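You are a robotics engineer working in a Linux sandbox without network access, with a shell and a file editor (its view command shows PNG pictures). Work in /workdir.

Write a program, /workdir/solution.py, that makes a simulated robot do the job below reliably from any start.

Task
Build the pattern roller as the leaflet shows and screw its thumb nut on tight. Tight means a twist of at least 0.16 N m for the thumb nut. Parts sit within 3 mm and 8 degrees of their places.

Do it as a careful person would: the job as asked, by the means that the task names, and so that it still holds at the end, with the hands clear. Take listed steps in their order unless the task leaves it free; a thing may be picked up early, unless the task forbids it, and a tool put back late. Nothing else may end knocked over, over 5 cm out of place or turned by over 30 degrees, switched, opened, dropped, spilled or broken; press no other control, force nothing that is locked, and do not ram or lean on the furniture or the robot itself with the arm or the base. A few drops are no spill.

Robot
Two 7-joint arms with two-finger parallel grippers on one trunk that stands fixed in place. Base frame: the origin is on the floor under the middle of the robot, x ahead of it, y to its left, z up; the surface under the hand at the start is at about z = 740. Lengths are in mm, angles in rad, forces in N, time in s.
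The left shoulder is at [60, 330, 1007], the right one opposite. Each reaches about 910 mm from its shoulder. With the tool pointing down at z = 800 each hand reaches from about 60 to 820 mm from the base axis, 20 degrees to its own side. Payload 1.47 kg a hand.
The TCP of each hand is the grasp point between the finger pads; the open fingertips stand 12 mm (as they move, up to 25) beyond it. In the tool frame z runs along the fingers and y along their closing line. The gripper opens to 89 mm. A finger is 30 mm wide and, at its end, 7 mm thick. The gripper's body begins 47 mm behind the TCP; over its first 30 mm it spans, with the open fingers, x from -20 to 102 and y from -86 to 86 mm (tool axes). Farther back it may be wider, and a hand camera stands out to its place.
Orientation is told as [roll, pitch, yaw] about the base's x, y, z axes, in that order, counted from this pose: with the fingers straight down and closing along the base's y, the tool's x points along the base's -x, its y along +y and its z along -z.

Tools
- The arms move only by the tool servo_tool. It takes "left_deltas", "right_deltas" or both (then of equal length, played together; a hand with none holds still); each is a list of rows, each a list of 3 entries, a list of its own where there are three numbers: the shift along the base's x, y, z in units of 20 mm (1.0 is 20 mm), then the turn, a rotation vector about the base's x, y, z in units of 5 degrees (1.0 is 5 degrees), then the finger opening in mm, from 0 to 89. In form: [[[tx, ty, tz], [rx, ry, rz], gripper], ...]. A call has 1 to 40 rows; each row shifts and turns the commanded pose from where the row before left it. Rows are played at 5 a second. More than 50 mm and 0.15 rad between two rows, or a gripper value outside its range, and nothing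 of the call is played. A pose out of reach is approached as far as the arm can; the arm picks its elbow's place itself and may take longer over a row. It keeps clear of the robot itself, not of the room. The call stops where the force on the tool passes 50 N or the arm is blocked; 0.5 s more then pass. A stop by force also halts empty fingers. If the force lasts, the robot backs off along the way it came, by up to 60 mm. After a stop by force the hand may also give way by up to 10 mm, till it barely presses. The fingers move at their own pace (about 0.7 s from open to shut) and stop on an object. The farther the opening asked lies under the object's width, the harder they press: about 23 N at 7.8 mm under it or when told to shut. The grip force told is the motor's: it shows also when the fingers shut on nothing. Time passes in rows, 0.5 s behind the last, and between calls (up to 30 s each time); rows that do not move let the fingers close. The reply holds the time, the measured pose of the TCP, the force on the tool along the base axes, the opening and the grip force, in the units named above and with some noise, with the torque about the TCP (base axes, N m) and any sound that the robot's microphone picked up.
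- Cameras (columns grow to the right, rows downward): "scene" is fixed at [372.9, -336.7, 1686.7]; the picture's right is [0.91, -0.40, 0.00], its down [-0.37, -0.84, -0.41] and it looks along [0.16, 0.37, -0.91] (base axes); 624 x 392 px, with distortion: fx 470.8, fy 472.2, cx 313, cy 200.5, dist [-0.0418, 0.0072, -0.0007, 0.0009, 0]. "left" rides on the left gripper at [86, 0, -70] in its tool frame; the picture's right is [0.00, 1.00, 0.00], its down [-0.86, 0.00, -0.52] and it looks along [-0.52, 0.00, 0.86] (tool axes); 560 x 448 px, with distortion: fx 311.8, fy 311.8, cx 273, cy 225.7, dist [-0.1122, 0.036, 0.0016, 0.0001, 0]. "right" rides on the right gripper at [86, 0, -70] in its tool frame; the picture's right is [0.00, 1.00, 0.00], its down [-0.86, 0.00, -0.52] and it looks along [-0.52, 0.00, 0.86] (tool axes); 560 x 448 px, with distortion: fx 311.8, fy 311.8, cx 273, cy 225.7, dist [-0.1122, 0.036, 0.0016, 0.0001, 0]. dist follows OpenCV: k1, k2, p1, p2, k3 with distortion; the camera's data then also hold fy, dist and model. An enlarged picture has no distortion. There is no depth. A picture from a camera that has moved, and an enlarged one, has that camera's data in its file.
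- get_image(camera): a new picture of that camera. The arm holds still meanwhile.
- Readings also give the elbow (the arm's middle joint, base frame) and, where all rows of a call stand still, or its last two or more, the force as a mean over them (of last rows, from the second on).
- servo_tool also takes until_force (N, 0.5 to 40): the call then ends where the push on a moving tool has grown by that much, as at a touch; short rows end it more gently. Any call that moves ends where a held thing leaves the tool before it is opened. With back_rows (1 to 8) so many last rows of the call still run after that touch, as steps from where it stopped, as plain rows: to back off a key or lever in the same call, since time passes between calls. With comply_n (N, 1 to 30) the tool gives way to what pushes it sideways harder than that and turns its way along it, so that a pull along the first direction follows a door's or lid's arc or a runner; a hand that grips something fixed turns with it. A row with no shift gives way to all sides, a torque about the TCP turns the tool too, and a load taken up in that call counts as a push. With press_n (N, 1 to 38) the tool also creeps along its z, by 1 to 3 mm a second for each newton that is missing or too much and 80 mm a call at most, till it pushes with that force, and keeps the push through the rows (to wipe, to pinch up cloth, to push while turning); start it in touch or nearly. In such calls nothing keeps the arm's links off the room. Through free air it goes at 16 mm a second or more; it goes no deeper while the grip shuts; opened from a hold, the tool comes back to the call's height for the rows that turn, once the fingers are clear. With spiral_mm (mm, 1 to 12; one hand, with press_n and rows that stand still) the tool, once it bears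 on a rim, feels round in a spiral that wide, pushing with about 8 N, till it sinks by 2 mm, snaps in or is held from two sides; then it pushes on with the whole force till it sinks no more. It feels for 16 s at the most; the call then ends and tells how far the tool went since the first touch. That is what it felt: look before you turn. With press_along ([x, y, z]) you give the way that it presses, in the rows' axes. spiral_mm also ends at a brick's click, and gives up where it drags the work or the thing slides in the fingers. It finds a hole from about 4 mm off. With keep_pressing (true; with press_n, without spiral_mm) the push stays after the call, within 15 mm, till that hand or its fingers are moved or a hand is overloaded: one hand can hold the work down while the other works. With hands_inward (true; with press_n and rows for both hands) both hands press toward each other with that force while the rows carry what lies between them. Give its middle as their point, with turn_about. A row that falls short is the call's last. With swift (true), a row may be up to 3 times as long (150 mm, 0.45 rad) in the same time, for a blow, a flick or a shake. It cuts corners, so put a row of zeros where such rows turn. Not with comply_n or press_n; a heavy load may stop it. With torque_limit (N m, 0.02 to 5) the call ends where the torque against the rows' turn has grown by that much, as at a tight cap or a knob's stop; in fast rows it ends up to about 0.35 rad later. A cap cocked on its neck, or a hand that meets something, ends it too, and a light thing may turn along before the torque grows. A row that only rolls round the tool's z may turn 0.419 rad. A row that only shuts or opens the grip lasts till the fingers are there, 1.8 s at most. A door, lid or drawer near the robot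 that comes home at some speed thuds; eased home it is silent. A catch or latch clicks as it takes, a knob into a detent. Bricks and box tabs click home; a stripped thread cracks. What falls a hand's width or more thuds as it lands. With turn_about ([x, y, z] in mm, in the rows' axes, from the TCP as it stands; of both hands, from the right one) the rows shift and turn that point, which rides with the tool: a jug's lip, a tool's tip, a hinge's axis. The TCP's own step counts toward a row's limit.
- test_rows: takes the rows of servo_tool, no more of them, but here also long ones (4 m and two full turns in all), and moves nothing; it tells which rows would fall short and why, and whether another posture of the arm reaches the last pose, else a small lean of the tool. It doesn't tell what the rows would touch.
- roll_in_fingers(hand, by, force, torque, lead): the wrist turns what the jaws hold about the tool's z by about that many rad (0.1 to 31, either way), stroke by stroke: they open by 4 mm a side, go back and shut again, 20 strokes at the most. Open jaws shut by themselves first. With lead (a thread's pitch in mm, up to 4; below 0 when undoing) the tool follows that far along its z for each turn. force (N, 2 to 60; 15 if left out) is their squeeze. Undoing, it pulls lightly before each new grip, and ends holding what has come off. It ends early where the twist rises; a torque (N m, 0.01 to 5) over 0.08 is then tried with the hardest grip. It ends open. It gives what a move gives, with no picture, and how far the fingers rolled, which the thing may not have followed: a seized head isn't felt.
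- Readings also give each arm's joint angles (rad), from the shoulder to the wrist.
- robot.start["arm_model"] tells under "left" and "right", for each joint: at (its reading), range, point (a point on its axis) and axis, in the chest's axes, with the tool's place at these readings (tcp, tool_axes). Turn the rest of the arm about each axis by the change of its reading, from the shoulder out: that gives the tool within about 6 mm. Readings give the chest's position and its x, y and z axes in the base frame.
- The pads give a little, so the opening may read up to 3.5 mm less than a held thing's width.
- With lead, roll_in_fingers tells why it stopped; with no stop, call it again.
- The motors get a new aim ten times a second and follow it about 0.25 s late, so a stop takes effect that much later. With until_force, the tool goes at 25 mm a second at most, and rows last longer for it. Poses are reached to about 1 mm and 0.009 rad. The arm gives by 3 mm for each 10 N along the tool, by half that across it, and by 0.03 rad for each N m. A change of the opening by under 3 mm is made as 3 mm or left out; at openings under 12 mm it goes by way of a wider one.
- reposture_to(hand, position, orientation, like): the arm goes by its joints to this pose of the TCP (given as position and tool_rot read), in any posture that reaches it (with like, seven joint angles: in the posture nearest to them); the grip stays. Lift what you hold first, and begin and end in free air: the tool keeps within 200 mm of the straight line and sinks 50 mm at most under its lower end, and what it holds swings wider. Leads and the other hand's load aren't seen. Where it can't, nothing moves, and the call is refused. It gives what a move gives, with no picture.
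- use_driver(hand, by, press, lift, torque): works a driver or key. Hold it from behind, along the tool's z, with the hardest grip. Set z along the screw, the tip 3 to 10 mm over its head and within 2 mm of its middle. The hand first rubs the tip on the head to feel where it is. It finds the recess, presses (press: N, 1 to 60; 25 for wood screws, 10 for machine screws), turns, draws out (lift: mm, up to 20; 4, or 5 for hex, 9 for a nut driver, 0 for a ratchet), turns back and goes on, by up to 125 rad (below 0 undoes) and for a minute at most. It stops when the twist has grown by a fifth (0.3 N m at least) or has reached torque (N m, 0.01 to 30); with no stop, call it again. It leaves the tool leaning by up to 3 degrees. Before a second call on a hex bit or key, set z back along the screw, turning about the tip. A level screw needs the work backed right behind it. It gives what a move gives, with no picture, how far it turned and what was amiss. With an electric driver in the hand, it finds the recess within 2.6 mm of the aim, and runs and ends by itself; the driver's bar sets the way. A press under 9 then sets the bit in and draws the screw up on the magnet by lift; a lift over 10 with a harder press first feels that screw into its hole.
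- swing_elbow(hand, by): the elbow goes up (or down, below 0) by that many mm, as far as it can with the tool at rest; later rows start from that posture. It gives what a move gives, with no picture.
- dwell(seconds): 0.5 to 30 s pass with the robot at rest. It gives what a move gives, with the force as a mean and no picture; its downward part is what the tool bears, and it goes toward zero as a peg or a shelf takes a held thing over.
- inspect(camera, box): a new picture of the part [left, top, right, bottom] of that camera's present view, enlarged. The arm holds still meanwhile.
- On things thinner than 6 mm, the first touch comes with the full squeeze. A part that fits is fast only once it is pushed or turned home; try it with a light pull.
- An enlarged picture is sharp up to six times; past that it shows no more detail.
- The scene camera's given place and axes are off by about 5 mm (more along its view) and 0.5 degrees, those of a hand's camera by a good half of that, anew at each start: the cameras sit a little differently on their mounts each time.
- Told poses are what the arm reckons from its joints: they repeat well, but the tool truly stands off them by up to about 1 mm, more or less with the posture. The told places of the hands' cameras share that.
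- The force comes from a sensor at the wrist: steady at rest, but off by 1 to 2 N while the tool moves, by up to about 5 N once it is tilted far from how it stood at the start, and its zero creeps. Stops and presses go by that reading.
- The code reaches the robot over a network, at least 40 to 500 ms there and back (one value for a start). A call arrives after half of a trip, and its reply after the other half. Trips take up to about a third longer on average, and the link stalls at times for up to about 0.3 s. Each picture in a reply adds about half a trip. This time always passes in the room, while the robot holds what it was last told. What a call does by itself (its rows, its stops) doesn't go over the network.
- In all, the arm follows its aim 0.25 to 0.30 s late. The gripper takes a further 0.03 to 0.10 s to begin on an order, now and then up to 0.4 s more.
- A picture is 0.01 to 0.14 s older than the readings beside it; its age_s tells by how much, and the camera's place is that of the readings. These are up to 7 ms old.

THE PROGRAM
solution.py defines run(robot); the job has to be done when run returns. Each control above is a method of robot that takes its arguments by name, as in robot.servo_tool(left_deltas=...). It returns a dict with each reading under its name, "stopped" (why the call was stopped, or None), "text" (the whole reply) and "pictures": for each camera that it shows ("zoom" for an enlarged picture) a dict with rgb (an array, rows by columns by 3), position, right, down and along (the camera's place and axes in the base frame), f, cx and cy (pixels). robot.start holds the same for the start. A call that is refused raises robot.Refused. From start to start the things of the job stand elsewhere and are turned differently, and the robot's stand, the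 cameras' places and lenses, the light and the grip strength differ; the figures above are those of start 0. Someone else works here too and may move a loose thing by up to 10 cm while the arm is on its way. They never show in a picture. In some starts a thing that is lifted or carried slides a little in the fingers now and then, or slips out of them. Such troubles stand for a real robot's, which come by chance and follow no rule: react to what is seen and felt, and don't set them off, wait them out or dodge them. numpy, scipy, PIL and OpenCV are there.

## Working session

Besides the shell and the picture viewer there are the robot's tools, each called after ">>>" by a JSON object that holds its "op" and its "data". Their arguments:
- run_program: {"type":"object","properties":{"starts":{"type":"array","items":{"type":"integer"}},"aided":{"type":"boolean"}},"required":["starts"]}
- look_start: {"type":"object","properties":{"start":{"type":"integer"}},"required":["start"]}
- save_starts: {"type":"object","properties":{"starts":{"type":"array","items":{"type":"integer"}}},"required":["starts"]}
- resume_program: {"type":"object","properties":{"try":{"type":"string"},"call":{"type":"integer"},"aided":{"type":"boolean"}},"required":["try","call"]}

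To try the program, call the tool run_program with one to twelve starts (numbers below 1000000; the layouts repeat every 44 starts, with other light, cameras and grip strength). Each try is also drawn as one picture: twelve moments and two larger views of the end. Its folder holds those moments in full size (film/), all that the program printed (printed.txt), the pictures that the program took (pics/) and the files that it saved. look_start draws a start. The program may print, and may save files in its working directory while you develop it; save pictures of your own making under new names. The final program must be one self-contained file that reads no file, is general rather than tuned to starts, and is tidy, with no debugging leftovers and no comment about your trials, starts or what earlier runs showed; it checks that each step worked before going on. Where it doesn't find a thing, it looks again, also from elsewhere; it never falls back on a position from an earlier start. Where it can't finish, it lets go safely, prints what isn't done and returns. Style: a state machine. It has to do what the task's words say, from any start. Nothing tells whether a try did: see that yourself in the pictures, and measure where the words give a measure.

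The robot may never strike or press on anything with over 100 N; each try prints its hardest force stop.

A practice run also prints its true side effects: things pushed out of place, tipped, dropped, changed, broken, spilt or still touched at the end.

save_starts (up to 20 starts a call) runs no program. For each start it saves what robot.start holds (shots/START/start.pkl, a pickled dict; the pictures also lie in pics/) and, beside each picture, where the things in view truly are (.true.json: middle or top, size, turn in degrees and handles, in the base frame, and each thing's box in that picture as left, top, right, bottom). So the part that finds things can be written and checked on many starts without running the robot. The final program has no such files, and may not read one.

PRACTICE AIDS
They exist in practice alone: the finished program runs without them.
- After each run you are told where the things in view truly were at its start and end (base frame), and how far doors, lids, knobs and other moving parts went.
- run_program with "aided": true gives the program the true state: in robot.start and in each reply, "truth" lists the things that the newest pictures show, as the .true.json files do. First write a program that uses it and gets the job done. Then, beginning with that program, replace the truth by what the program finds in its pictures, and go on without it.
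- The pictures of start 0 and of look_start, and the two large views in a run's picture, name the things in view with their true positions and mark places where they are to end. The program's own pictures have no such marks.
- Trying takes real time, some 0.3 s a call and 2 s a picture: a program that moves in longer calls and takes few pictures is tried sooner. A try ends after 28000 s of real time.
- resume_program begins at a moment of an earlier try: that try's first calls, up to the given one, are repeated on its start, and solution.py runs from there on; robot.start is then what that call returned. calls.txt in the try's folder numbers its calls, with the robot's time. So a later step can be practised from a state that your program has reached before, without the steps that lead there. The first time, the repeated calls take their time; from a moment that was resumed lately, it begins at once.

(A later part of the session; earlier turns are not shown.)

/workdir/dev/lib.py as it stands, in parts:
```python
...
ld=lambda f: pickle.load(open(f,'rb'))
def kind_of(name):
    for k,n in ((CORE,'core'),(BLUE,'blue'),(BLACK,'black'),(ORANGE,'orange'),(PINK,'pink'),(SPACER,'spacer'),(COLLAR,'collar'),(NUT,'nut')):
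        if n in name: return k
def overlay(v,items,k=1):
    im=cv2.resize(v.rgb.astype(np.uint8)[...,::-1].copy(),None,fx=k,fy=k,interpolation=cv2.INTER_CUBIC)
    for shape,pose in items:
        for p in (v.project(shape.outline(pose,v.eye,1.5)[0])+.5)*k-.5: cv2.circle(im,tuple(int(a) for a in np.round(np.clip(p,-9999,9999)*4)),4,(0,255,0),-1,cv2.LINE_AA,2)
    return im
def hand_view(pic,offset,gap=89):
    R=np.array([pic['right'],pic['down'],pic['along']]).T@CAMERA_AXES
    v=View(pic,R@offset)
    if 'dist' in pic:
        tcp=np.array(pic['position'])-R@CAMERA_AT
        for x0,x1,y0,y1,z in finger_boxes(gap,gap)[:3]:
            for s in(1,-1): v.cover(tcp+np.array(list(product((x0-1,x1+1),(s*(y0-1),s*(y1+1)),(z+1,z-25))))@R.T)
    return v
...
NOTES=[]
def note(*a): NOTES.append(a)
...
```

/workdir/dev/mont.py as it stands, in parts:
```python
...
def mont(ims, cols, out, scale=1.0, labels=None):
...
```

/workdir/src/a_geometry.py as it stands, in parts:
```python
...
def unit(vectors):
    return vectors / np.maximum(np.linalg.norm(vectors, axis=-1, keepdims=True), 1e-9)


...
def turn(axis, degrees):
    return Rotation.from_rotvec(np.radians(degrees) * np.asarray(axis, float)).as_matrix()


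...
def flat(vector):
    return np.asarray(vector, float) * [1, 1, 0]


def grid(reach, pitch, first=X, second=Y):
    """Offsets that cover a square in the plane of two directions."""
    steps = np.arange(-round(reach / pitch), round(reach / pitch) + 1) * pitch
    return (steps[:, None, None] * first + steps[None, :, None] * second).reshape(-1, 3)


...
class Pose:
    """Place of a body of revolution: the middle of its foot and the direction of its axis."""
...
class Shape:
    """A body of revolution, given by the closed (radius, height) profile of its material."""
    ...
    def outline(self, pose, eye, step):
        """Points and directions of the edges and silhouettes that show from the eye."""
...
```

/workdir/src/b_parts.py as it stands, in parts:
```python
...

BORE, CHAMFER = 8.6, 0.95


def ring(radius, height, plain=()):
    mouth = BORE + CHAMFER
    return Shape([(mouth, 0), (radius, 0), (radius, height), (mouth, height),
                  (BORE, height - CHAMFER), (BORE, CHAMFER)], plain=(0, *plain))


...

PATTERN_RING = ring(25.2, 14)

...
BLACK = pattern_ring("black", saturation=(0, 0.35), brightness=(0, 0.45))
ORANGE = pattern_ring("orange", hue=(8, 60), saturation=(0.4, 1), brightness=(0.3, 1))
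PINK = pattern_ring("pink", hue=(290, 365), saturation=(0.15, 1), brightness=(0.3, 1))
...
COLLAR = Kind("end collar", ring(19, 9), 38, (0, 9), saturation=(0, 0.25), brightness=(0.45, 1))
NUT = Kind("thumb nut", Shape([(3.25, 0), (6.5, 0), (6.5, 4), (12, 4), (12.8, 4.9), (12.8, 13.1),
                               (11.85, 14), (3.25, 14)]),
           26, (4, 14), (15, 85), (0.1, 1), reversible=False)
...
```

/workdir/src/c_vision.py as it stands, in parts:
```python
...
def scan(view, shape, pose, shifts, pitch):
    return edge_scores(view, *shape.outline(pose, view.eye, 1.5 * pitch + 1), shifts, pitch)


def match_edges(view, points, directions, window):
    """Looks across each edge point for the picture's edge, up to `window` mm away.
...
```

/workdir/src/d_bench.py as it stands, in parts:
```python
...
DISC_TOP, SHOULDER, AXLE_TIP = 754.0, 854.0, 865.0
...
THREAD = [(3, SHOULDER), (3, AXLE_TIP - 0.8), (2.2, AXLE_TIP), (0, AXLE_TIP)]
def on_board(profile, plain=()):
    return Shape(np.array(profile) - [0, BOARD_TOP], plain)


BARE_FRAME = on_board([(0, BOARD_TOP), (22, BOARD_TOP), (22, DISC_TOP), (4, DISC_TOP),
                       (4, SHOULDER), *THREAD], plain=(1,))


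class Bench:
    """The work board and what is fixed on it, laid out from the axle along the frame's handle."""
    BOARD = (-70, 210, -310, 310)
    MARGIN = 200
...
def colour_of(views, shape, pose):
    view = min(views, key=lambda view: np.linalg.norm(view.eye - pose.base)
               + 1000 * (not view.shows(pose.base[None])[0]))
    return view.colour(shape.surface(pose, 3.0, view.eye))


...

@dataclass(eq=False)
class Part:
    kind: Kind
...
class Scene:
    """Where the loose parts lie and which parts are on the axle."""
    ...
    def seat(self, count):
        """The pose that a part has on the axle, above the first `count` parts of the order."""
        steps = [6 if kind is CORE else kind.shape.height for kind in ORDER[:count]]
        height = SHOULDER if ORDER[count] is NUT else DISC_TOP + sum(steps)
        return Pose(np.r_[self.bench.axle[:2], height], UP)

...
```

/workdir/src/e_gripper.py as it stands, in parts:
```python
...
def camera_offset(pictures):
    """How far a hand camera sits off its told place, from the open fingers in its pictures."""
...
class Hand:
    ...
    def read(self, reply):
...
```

View /workdir/view/m1.png

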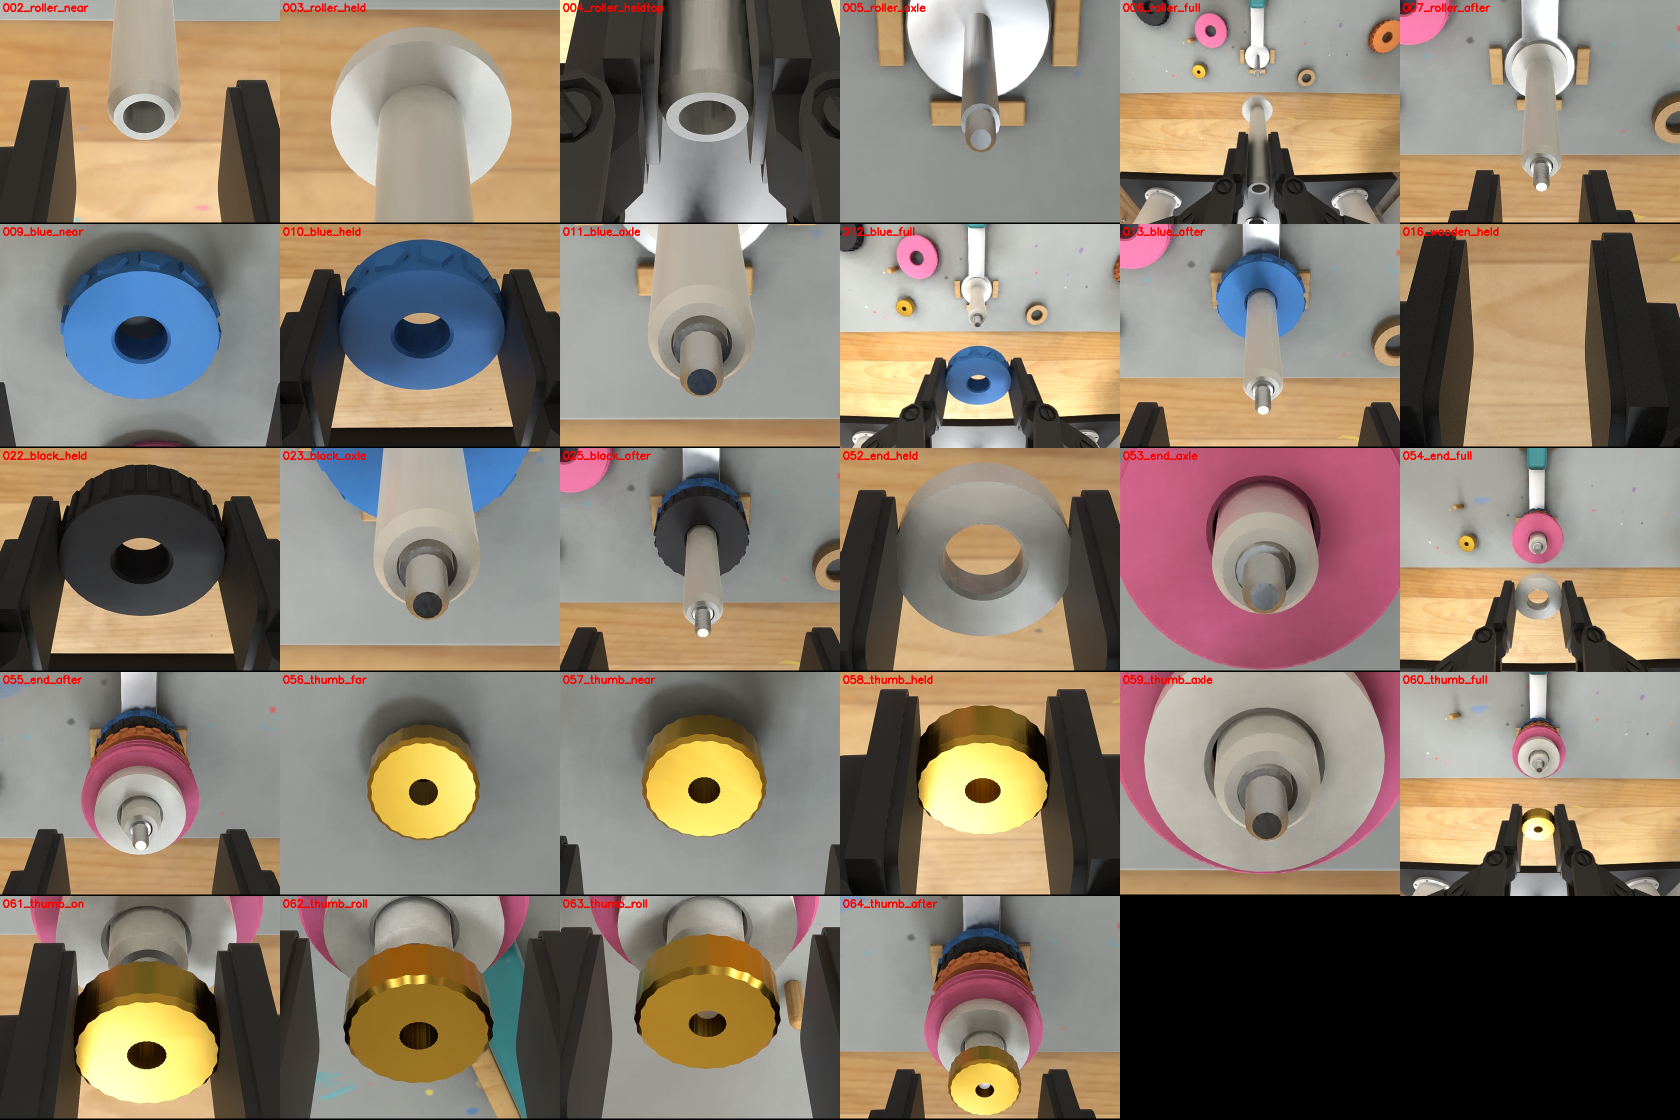

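```bash
cd /workdir; python - <<'E'
s=open('src/d_bench.py').read()
s=s.replace('''                       (4, SHOULDER), *THREAD], plain=(1,))
''','''                       (4, SHOULDER), *THREAD], plain=(1,))
BARE_TIP = on_board([(0, 835), (4, 835), (4, SHOULDER), *THREAD], plain=(1,))
TIP_IN_CORE = on_board([(0, 850), (8, 850), (8, 850.8), (6.45, SHOULDER), (4.45, SHOULDER),
                        *THREAD], plain=(1, 2, 5))
TIP_ALONE = on_board([(0, SHOULDER), *THREAD], plain=(1,))
''')
s=s.replace('''@dataclass(eq=False)
class Part:''','''def locate_held(view, kind, guess, axes):
    """The pose of a part between the fingers of a tool with these axes, or None.

    It may have slid along the pads or swung about their closing line.
    """
    shape, half, pitch = kind.shape, kind.shape.height / 2, 1.0
    shifts = grid(10, pitch, axes[:, 0], axes[:, 2])
    pivot = guess.at(max(np.mean(kind.held), kind.held[1] - 17))
    trials = []
    for degrees in np.arange(-10, 11) * (1.5 if kind is CORE else 4):
        swing = turn(axes[:, 1], degrees)
        pose = Pose(pivot + swing @ (guess.base - pivot), swing @ guess.axis)
        scores = scan(view, shape, pose, shifts, pitch) - 0.006 * np.linalg.norm(shifts, axis=1)
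        trials.append((scores.max() - 0.002 * abs(degrees),
                       Pose(pose.base + shifts[scores.argmax()], pose.axis)))
    trials.sort(key=lambda trial: -trial[0])
    pose, found = max((fit(view, shape, pose, (2, 2, 2), 5) for _, pose in trials[:3]),
                      key=lambda result: result[1])
    note("held", kind.name, pose, found, trials[0][0])
    return pose if found > kind.least_found else None


def locate_tip(view, axle, in_core):
    """Where the axle stands, from its threaded tip in a close view; or None."""
    shape, shifts = TIP_IN_CORE if in_core else BARE_TIP, grid(9, 0.4)
    scores = scan(view, shape, Pose(axle, UP), shifts, 0.4)
    pose, found = fit(view, TIP_ALONE, Pose(axle + shifts[scores.argmax()], UP),
                      (0.3, 0.3, 0.01), 0.001)
    note("tip", pose, found, scores.max())
    return pose.base if scores.max() > 0.3 else None


def locate_on_axle(view, kind, seat):
    """The pose of a part on the axle, at its seat or above it; or None."""
    shifts = np.arange(-3, AXLE_TIP - seat.base[2], 0.7)[:, None] * UP
    scores = scan(view, kind.shape, seat, shifts, 1.0)
    pose, found = fit(view, kind.shape, Pose(seat.base + shifts[scores.argmax()], UP),
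                      (0.5, 0.5, 2), 2)
    note("seat", kind.name, pose, found, scores.max(), colour_of([view], kind.shape, pose))
    return pose


@dataclass(eq=False)
class Part:''')
open('src/d_bench.py','w').write(s)
E
cat > dev/t7.py <<'E'
import sys; sys.path.insert(0,'dev')
from lib import *
S=ld('shots/0/start.pkl'); off={h:camera_offset([S['pictures'][h]]) for h in('left','right')}; print(off)
def K(f):
    n=f.split('_')[-2]; return {'roller':CORE,'wooden':SPACER,'end':COLLAR,'thumb':NUT}.get(n) or kind_of(n)
ims=[]
for f in sorted(glob.glob('runs/008_start0/*_held.pkl')):
    d=ld(f); k=K(f); v=hand_view(d['pic'],off[d['hand']])
    g=Pose(d['P']-UP*(5 if k is CORE else k.shape.height),UP); t0=time.time()
    locate_held(v,k,g,d['R']); _,_,p,q,s=NOTES[-1]
    print(k.name,p.base-g.base,p.axis*57.3,f'{q:.2f} {s:.2f} {time.time()-t0:.1f}s'); ims.append(overlay(v,[(k.shape,p)]))
for i,f in enumerate(sorted(glob.glob('runs/008_start0/*_axle.pkl'))):
    d=ld(f); v=hand_view(d['pic'],off[d['hand']]); a=np.r_[d['P'][:2],749]
    locate_tip(v,a,i>0); _,p,q,s=NOTES[-1]; print(d['hand'],p.base,f'{q:.2f} {s:.2f}'); ims.append(overlay(v,[(TIP_ALONE,p)]))
b=Bench(a,a+100*X); sc=Scene(b)
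for i,f in enumerate(sorted(glob.glob('runs/008_start0/*_after.pkl'))):
    d=ld(f); k=K(f); v=hand_view(d['pic'],off[d['hand']])
    locate_on_axle(v,k,Pose(sc.seat(i).base-UP*(9 if 2<i<9 else 0),UP)); _,_,p,q,s,c=NOTES[-1]; print(k.name,p.base-sc.seat(i).base,p.tilt,f'{q:.2f} {s:.2f}',c); ims.append(overlay(v,[(k.shape,p)]))
mont(ims,6,'view/m1.png',.55)
E
python dev/t7.py
```

```text
{'left': array([ 1.64, -1.14,  1.05]), 'right': array([-5.26,  2.13,  1.93])}
core [-0.43 -0.67 -0.08] [-0.34 -0.51 57.3 ] 0.53 0.34 0.3s
blue ring [-2.21 -1.07 -1.32] [-0.25 -0.29 57.3 ] 0.56 0.59 0.3s
spacer [-7.32  0.73  8.27] [-36.42  -0.09  44.24] 0.40 0.16 0.2s
black ring [-5.67 -1.03 -3.6 ] [ 1.92  0.61 57.26] 0.63 0.59 0.2s
spacer [ 1.87 -0.66  1.76] [-0.38  0.62 57.3 ] 0.76 0.60 0.2s
orange ring [-2.34 -0.45 -2.67] [ 1.23  0.94 57.28] 0.62 0.67 0.3s
spacer [ 1.65 -0.64  2.19] [-0.18  0.8  57.29] 0.76 0.59 0.3s
pink ring [-5.12 -0.79 -3.41] [ 1.52  0.31 57.28] 0.71 0.70 0.3s
end collar [-1.33 -0.94 -0.22] [ 3.61  0.34 57.18] 0.82 0.56 0.3s
thumb nut [-0.52 -0.93  1.04] [ 0.5   0.62 57.29] 0.78 0.63 0.6s
left [534.2  -0.9 749. ] 0.73 0.67
left [534.48  -0.89 749.  ] 0.71 0.56
right [537.36  -0.29 749.  ] 0.55 0.53
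left [534.44  -1.2  749.  ] 0.70 0.60
right [536.61  -0.28 749.  ] 0.68 0.64
right [536.49  -0.03 749.  ] 0.68 0.54
right [536.63  -0.17 749.  ] 0.67 0.59
left [534.5   -1.07 749.  ] 0.68 0.65
left [534.32  -1.08 749.  ] 0.69 0.58
left [534.47  -1.13 749.  ] 0.73 0.63
core [ 0.39 -0.75  3.18] 1.1695076464619765 0.55 0.43 [35.81  0.14  0.67]
blue ring [ 0.22 -0.68  1.02] 2.7010032646700943 0.41 0.53 [203.01   0.52   0.6 ]
spacer [ 0.02 -0.17 12.7 ] 0.2764751284380589 0.13 0.17 [198.18   0.51   0.57]
black ring [ 0.23 -0.37 -4.99] 2.0564487612228883 0.34 0.42 [233.59   0.06   0.23]
spacer [ 0.71 -0.02 -9.78] 0.22525710796908374 0.63 0.60 [26.92  0.42  0.44]
orange ring [  0.26  -0.35 -10.79] 0.541957973314449 0.56 0.51 [26.1   0.61  0.55]
spacer [  0.76  -0.33 -10.19] 0.2548292603542364 0.59 0.45 [28.    0.47  0.51]
pink ring [-0.02 -1.14 -8.  ] 2.0199016104377376 0.43 0.46 [336.77   0.44   0.72]
end collar [-0.68 -1.03 -8.07] 0.07252044916866107 0.76 0.53 [41.33  0.08  0.67]
thumb nut [-0.23 -1.48  2.36] 0.1401804876695721 0.82 0.50 [38.72  0.48  0.6 ]
```

View /workdir/view/m1.png

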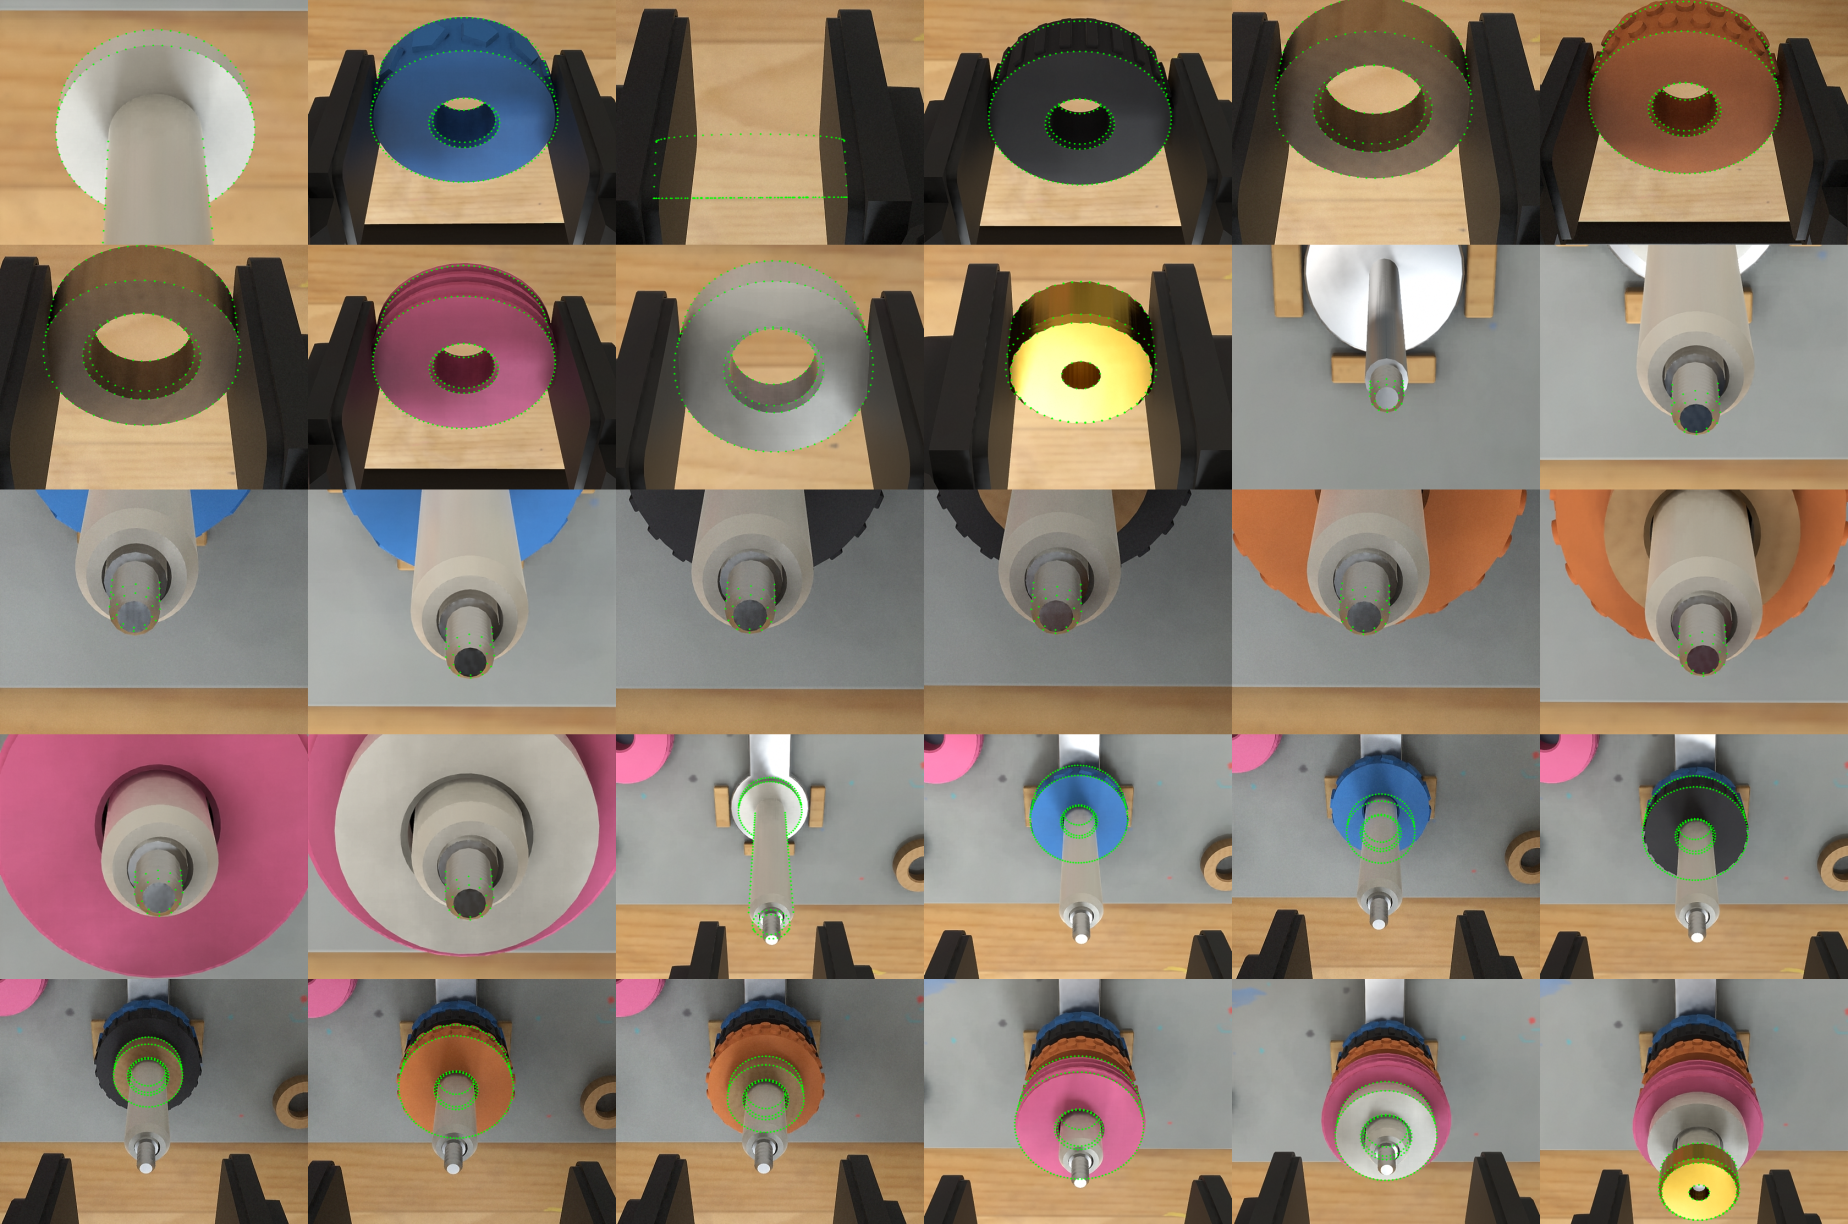

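```bash
cd /workdir; cat > dev/t8.py <<'E'
import sys; sys.path.insert(0,'dev')
from lib import *
S=ld('shots/0/start.pkl'); off={h:camera_offset([S['pictures'][h]]) for h in('left','right')}
def K(f):
    n=f.split('_')[-2]; return {'roller':CORE,'wooden':SPACER,'end':COLLAR,'thumb':NUT}.get(n) or kind_of(n)
ims=[]
for f in sorted(glob.glob('runs/008_start0/*_near.pkl')+glob.glob('runs/008_start0/*_far.pkl')):
    d=ld(f); k=K(f); v=hand_view(d['pic'],off[d['hand']])
    g=Pose(np.r_[d['P'][:2],749],UP); sh=grid(4,.4); g=Pose(g.base+sh[scan(v,k.shape,g,sh,.6).argmax()],UP)
    p,q=fit(v,k.shape,g,(2,2,.01),.01); p2,q2=fit(v,k.shape,g,(3,3,3),3)
    pts,dirs=k.shape.outline(p,v.eye,.5); e,gn,w=match_edges(v,pts,dirs,1.5)
    rel=pts-p.base; r=np.hypot(*rel[:,:2].T); o=[]
    for (r0,h0) in k.shape.corners:
        m=(abs(r-r0)<.01)&(abs(rel[:,2]-h0)<.01)&(w>.3)
        if m.sum()>8:
            rad=unit(flat(rel[m])); gg=(gn[m]*rad).sum(1); o.append(f'({r0:.2f},{h0:.1f}) {np.median(e[m]/gg):+.2f}')
    print(f[-18:-4],(p.base-np.r_[d['P'][:2],749])[:2],f'{q:.2f}','free',p2.base-p.base,f'{p2.tilt:.1f}',*o)
    if k.shape is PATTERN_RING and 'near' in f: ims.append(overlay(v,[(k.shape,p)],1.6))
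mont(ims,2,'view/m1.png',1)
E
python dev/t8.py
```

```text
001_roller_far [-1.08 -0.77] 0.78 free [-0.25 -0.01 -0.24] 0.2 (17.00,0.0) -0.36 (17.00,6.0) -0.08 (6.45,100.0) -0.05 (4.45,100.0) -0.01
02_roller_near [-0.64 -0.83] 0.34 free [ 0.61  0.01 -0.26] 0.4 (6.45,100.0) -0.04 (4.45,100.0) -0.03
0/008_blue_far [-0.98 -0.97] 0.48 free [-0.67 -0.04 -2.26] 1.0 (25.20,0.0) -0.55 (25.20,14.0) -0.40 (9.55,14.0) +0.01 (8.60,13.1) -0.07 (8.60,0.9) -0.01
/009_blue_near [-1.39 -0.66] 0.69 free [-0.85 -0.01 -1.24] 0.0 (25.20,0.0) -0.21 (25.20,14.0) -0.30 (9.55,14.0) +0.03 (8.60,13.1) -0.03 (8.60,0.9) -0.02
014_wooden_far [ 2.08 -0.31] 0.81 free [ 0.18 -0.03  1.06] 0.5 (16.00,0.0) +0.12 (16.00,9.0) +0.13 (9.55,9.0) +0.09 (8.60,8.1) +0.00 (8.60,0.9) +0.01
15_wooden_near [ 1.4  -0.14] 0.84 free [ 0.7  -0.03  1.09] 0.4 (16.00,0.0) +0.16 (16.00,9.0) +0.13 (9.55,9.0) +0.10 (8.60,8.1) -0.00 (8.60,0.9) -0.02
/020_black_far [-0.91 -0.83] 0.49 free [-0.55 -0.06 -2.31] 0.5 (25.20,0.0) +0.14 (25.20,14.0) -0.38 (9.55,14.0) +0.01 (8.60,13.1) -0.05 (8.60,0.9) -0.00
021_black_near [-0.95 -0.62] 0.44 free [-1.1  -0.02 -1.52] 0.1 (25.20,0.0) -0.25 (25.20,14.0) -0.36 (9.55,14.0) +0.03 (8.60,13.1) -0.05 (8.60,0.9) +0.00
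026_wooden_far [ 1.75 -0.08] 0.83 free [ 0.17 -0.02  1.2 ] 0.2 (16.00,0.0) +0.13 (16.00,9.0) +0.15 (9.55,9.0) +0.11 (8.60,8.1) +0.01 (8.60,0.9) +0.02
27_wooden_near [1.38 0.18] 0.85 free [ 0.76 -0.03  1.19] 0.4 (16.00,0.0) +0.17 (16.00,9.0) +0.15 (9.55,9.0) +0.11 (8.60,8.1) +0.01 (8.60,0.9) -0.00
032_orange_far [ 2.24 -0.5 ] 0.73 free [-0.12  0.01 -1.27] 0.2 (25.20,14.0) -0.24 (9.55,14.0) +0.04 (8.60,13.1) -0.02 (8.60,0.9) -0.04
33_orange_near [1.63 0.09] 0.70 free [-0.53  0.01 -0.93] 0.4 (25.20,0.0) -0.12 (25.20,14.0) -0.27 (9.55,14.0) +0.06 (8.60,13.1) -0.01 (8.60,0.9) -0.11
038_wooden_far [ 1.84 -0.15] 0.84 free [ 0.14 -0.03  0.83] 0.4 (16.00,0.0) +0.09 (16.00,9.0) +0.10 (9.55,9.0) +0.08 (8.60,8.1) -0.01 (8.60,0.9) +0.01
39_wooden_near [1.39 0.08] 0.87 free [ 0.45 -0.01  0.69] 0.3 (16.00,0.0) +0.10 (16.00,9.0) +0.09 (9.55,9.0) +0.07 (8.60,8.1) -0.01 (8.60,0.9) -0.01
0/044_pink_far [-1.07 -0.78] 0.62 free [ 0.09 -0.05 -0.14] 1.6 (25.20,0.0) +0.10 (25.20,14.0) -0.05 (9.55,14.0) +0.03 (8.60,13.1) -0.06 (8.60,0.9) +0.02
/045_pink_near [-0.98 -0.75] 0.55 free [ 0.04 -0.02 -0.19] 1.3 (25.20,0.0) -0.04 (25.20,14.0) -0.33 (9.55,14.0) +0.02 (8.60,13.1) -0.06 (8.60,0.9) +0.01
t0/050_end_far [-1.03 -0.55] 0.93 free [0.06 0.   0.22] 0.3 (19.00,9.0) +0.02 (9.55,9.0) +0.02 (8.60,8.1) -0.05 (8.60,0.9) -0.02
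0/051_end_near [-1.21 -0.75] 0.93 free [0.14 0.   0.28] 0.0 (19.00,0.0) +0.03 (19.00,9.0) +0.05 (9.55,9.0) +0.04 (8.60,8.1) -0.04 (8.60,0.9) -0.01
/056_thumb_far [-1.2  -0.68] 0.76 free [0.9  0.03 2.24] 0.4 (12.80,4.9) +0.13 (12.80,13.1) +0.18 (11.85,14.0) +0.20 (3.25,14.0) +0.10
057_thumb_near [-1.1  -0.88] 0.71 free [1.11 0.06 1.84] 0.3 (12.80,4.9) +0.12 (12.80,13.1) +0.15 (11.85,14.0) +0.21 (3.25,14.0) +0.09
```

View /workdir/view/m1.png

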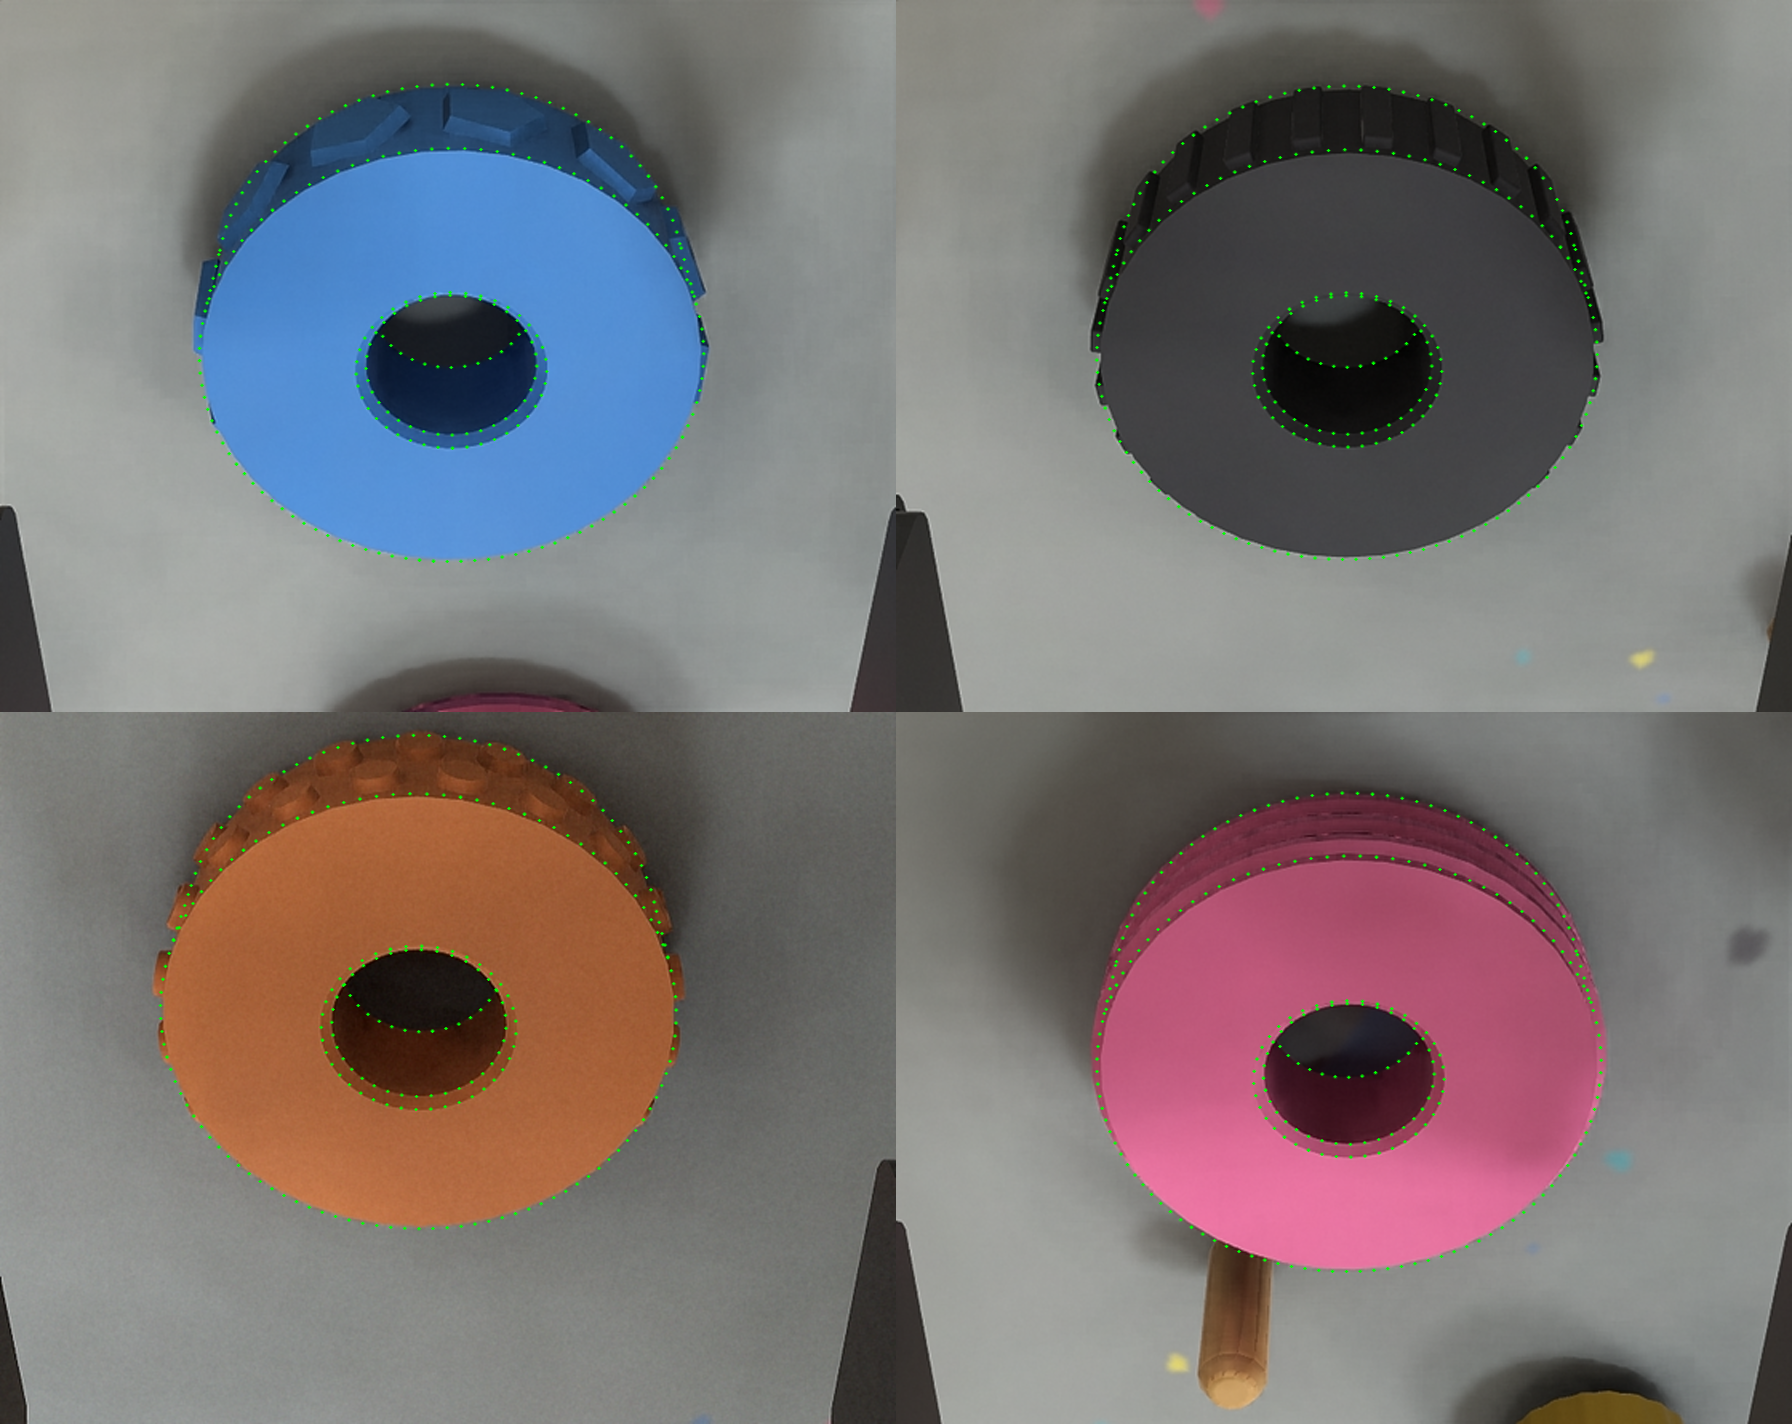

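```bash
cd /workdir; python - <<'E'
s=open('src/b_parts.py').read()
s=s.replace("BORE, CHAMFER = 8.6, 0.95","BORE, CHAMFER = 8.6, 1.0").replace("ring(25.2, 14)","ring(24.85, 14)")
s=s.replace("""Shape([(3.25, 0), (6.5, 0), (6.5, 4), (12, 4), (12.8, 4.9), (12.8, 13.1),
                               (11.85, 14), (3.25, 14)])""","""Shape([(3.33, 0), (6.5, 0), (6.5, 4), (12, 4), (12.93, 4.9), (12.93, 13.1),
                               (12.03, 14), (3.33, 14)])""")
s=s.replace('''def ring(radius, height, plain=()):''','''def ring(radius, height):''').replace("plain=(0, *plain))","plain=(0,))")
open('src/b_parts.py','w').write(s)
E
python dev/t7.py | head -11; python - <<'E'
import sys; sys.path.insert(0,'/workdir/dev')
from lib import *
S=ld('shots/0/start.pkl'); off={h:camera_offset([S['pictures'][h]]) for h in('left','right')}
ims=[]
for f,k in (('022_black',BLACK),('046_pink',PINK),('034_orange',ORANGE),('052_end',COLLAR)):
    d=ld(f'runs/008_start0/{f}_held.pkl'); v=hand_view(d['pic'],off[d['hand']])
    g=Pose(d['P']-UP*k.shape.height,UP); p=locate_held(v,k,g,d['R']); ims.append(overlay(v,[(k.shape,p)],1.6))
mont(ims,2,'view/m1.png',1)
E
```

```text
{'left': array([ 1.64, -1.14,  1.05]), 'right': array([-5.26,  2.13,  1.93])}
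core [-0.43 -0.67 -0.08] [-0.34 -0.51 57.3 ] 0.53 0.34 0.4s
blue ring [-1.49 -0.87 -0.6 ] [ 0.04 -0.07 57.3 ] 0.54 0.62 0.3s
spacer [-7.27  0.78  8.32] [-36.41  -0.09  44.25] 0.40 0.16 0.2s
black ring [-4.45 -1.   -2.46] [ 1.9   0.61 57.27] 0.66 0.62 0.3s
spacer [ 1.85 -0.66  1.73] [-0.43  0.63 57.29] 0.75 0.58 0.3s
orange ring [-1.24 -0.47 -1.57] [ 1.23  0.97 57.28] 0.66 0.70 0.3s
spacer [ 1.56 -0.64  2.08] [-0.2   0.79 57.29] 0.76 0.58 0.3s
pink ring [-4.86 -0.79 -3.17] [ 1.61  0.31 57.28] 0.74 0.71 0.2s
end collar [-1.57 -0.94 -0.56] [ 3.57  0.35 57.19] 0.82 0.55 0.3s
thumb nut [-0.75 -0.95  0.76] [ 0.11  0.64 57.3 ] 0.77 0.62 0.3s
```

View /workdir/view/m1.png

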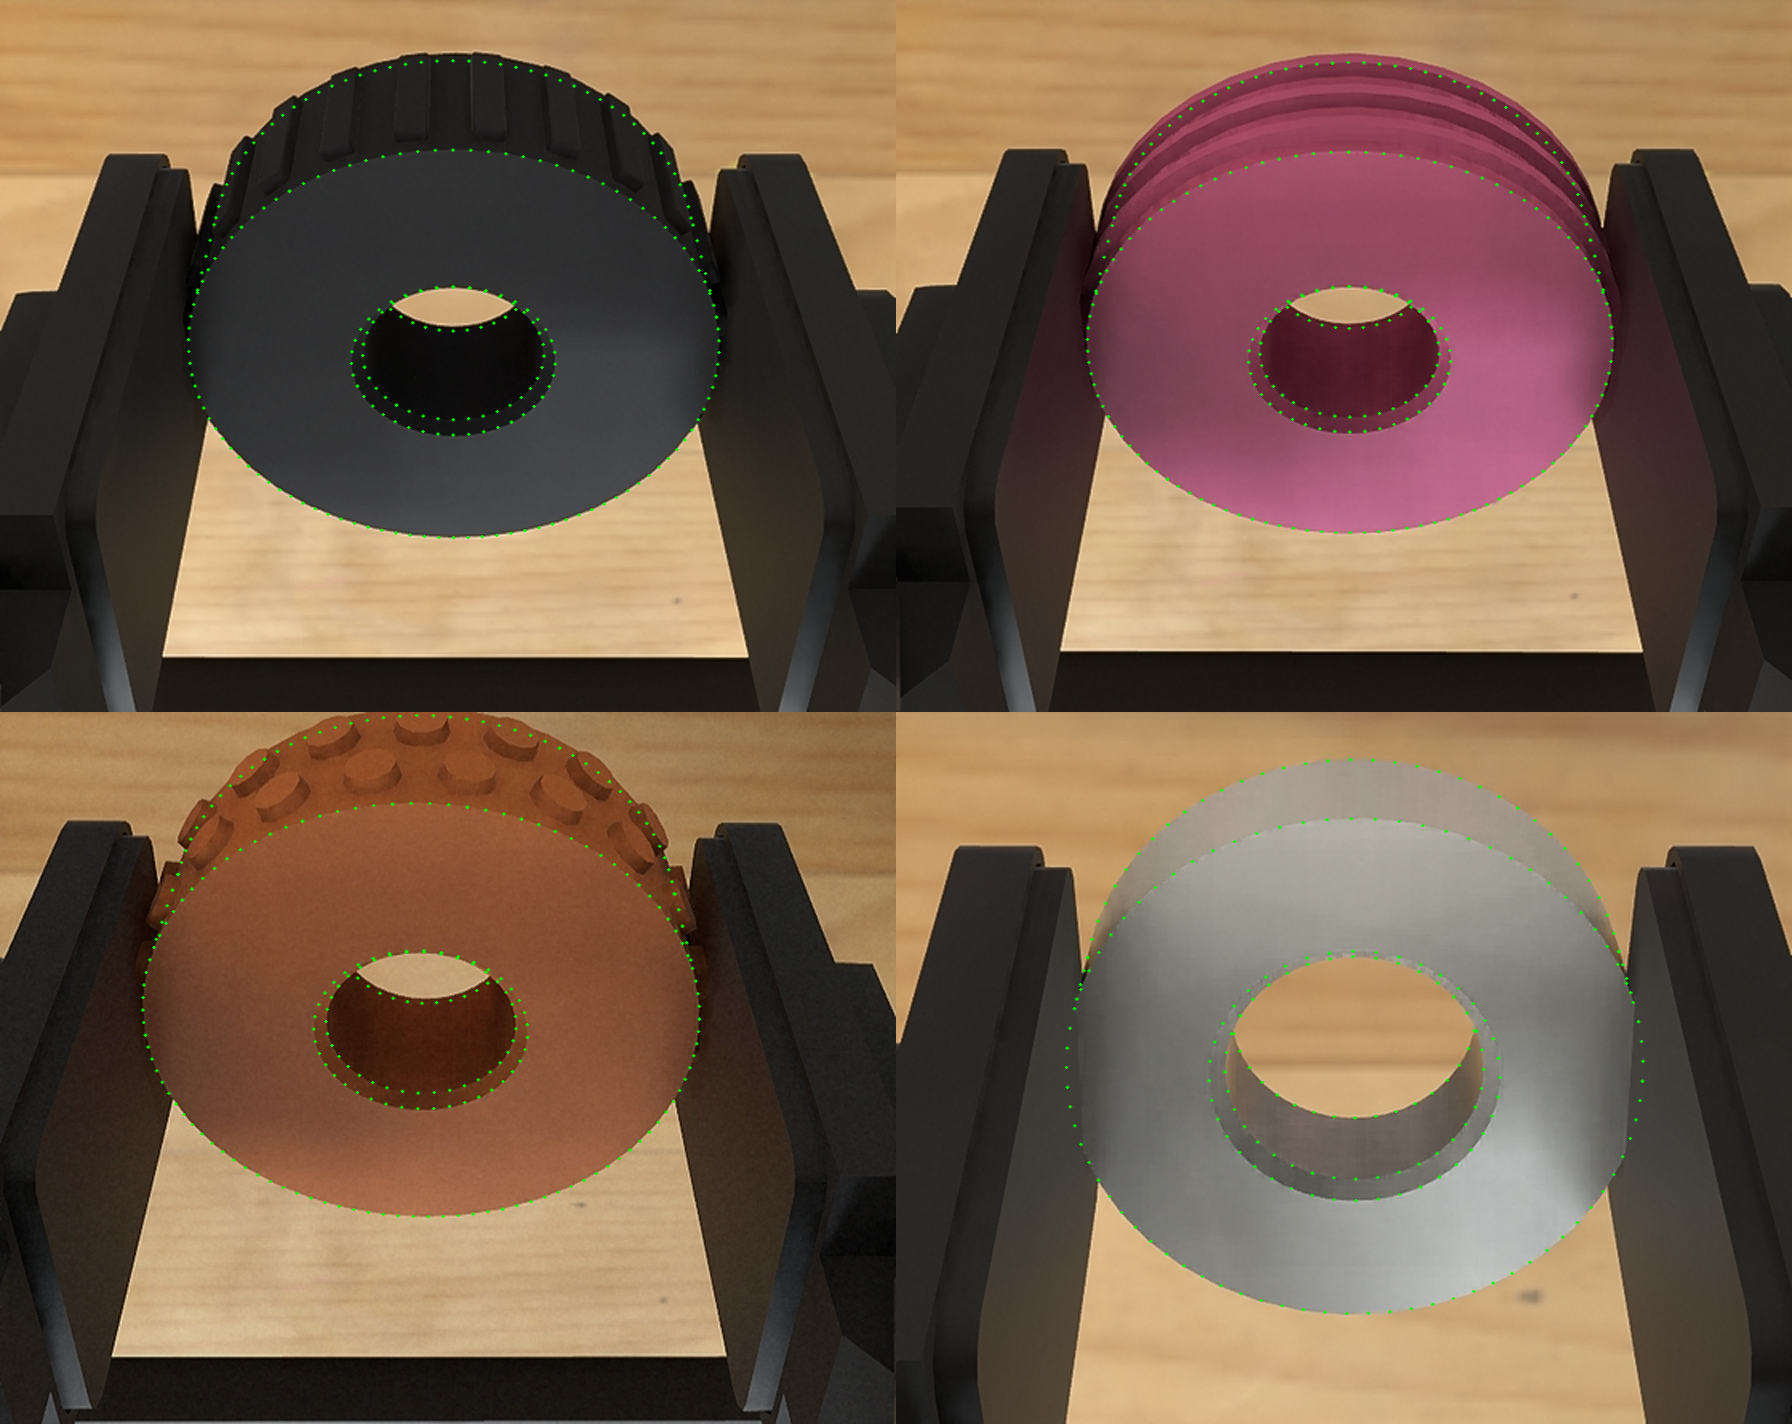

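```bash
cd /workdir; python - <<'E'
import sys; sys.path.insert(0,'/workdir/dev')
from lib import *
for run in ('008_start0','009_start1','009_start7','009_start33'):
  for h in('left','right'):
    D=[ld(f) for f in sorted(glob.glob(f'runs/{run}/0*.pkl'))]; D=[d for d in D if d['hand']==h]
    if not D: continue
    dl=np.array([(d['pic']['position']-d['p'])@d['R']-CAMERA_AT for d in D])
    rot=np.array([Rotation.from_matrix(d['R'].T@np.array([d['pic'][k] for k in('right','down','along')]).T@CAMERA_AXES).as_rotvec()*57.3 for d in D])
    print(run,h,len(D),'tool',dl.mean(0),dl.std(0),'rot',rot.mean(0),rot.std(0))
    if run=='008_start0' and h=='left':
        for d,a,r in list(zip(D,dl,rot))[:14]: print('   ',d['p'],a,r)
for s in (0,1,2,3):
    S=ld(f'shots/{s}/start.pkl')
    for h in('left','right'):
        R=Rotation.from_euler('xyz',S[h+'_tool_rot']).as_matrix()@np.diag([-1,1,-1.]); print(s,h,(S['pictures'][h]['position']-np.array(S[h+'_position']))@R-CAMERA_AT)
E
```

```text
008_start0 left 40 tool [-0.41  0.6  -0.38] [0.47 0.28 0.43] rot [-0.09  0.02 -0.  ] [0.05 0.06 0.04]
    [444.4 202.4 905.8] [0.2  0.82 0.3 ] [-0.04 -0.09  0.01]
    [505.5 201.1 879.4] [-0.53  0.41 -0.22] [-0.06  0.01 -0.07]
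    [500.5   0.1 966.1] [-0.39  0.8  -0.15] [-0.13  0.04  0.04]
    [500.5   0.1 966.1] [-0.39  0.8  -0.25] [-0.13  0.05  0.04]
    [500.5   0.1 966.1] [-0.39  0.8  -0.25] [-0.13  0.05  0.04]
    [500.5   0.1 966.1] [-0.39  0.8  -0.25] [-0.13  0.04  0.04]
    [536.2   0.5 900.3] [-0.74  0.55  0.03] [-0.1   0.05 -0.04]
    [602.9  82.4 842.9] [-0.36  0.43  0.07] [-0.14 -0.07 -0.09]
    [663.2  82.3 817.7] [-1.27  0.5   0.11] [-0.11  0.02  0.02]
    [501.2  -0.  903.8] [-0.49  0.8  -0.54] [-0.13  0.05  0.01]
    [501.2  -0.  903.8] [-0.49  0.8  -0.54] [-0.13  0.04  0.01]
    [501.2  -0.  903.8] [-0.49  0.8  -0.44] [-0.12  0.04  0.  ]
    [536.6  -0.4 900. ] [-0.48  0.49 -0.64] [-0.03  0.02  0.03]
    [554.7 166.8 841.6] [-0.36  0.69 -0.53] [-0.14  0.06  0.01]
008_start0 right 24 tool [1.   0.28 0.13] [0.25 0.27 0.32] rot [-0.08  0.   -0.02] [0.03 0.05 0.04]
009_start1 left 11 tool [-0.24  0.51 -0.52] [0.3  0.21 0.27] rot [-0.03  0.05  0.01] [0.03 0.03 0.04]
009_start1 right 8 tool [0.6  0.34 0.12] [0.29 0.16 0.2 ] rot [-0.01  0.1   0.03] [0.04 0.03 0.03]
009_start7 left 12 tool [0.61 0.84 0.04] [0.25 0.32 0.36] rot [-0.06 -0.01  0.03] [0.04 0.03 0.05]
009_start7 right 8 tool [ 0.36 -0.36  0.12] [0.34 0.24 0.37] rot [0.02 0.03 0.02] [0.1  0.06 0.07]
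009_start33 left 11 tool [-0.31 -0.47 -0.45] [0.25 0.24 0.23] rot [0.01 0.04 0.02] [0.05 0.07 0.06]
009_start33 right 12 tool [-0.05  0.57  0.14] [0.34 0.16 0.42] rot [0.   0.04 0.04] [0.06 0.09 0.03]
0 left [ 0.9 -0.9 -0.3]
0 right [-0.24 -0.29  0.13]
1 left [ 1.  -0.4 -0.5]
1 right [-0.1  -0.33 -0.  ]
2 left [ 0.4  -1.13 -0.3 ]
2 right [1.04 0.23 1.07]
3 left [ 0.6  0.8 -0.5]
3 right [ 0.6 -0.2  0.1]
```

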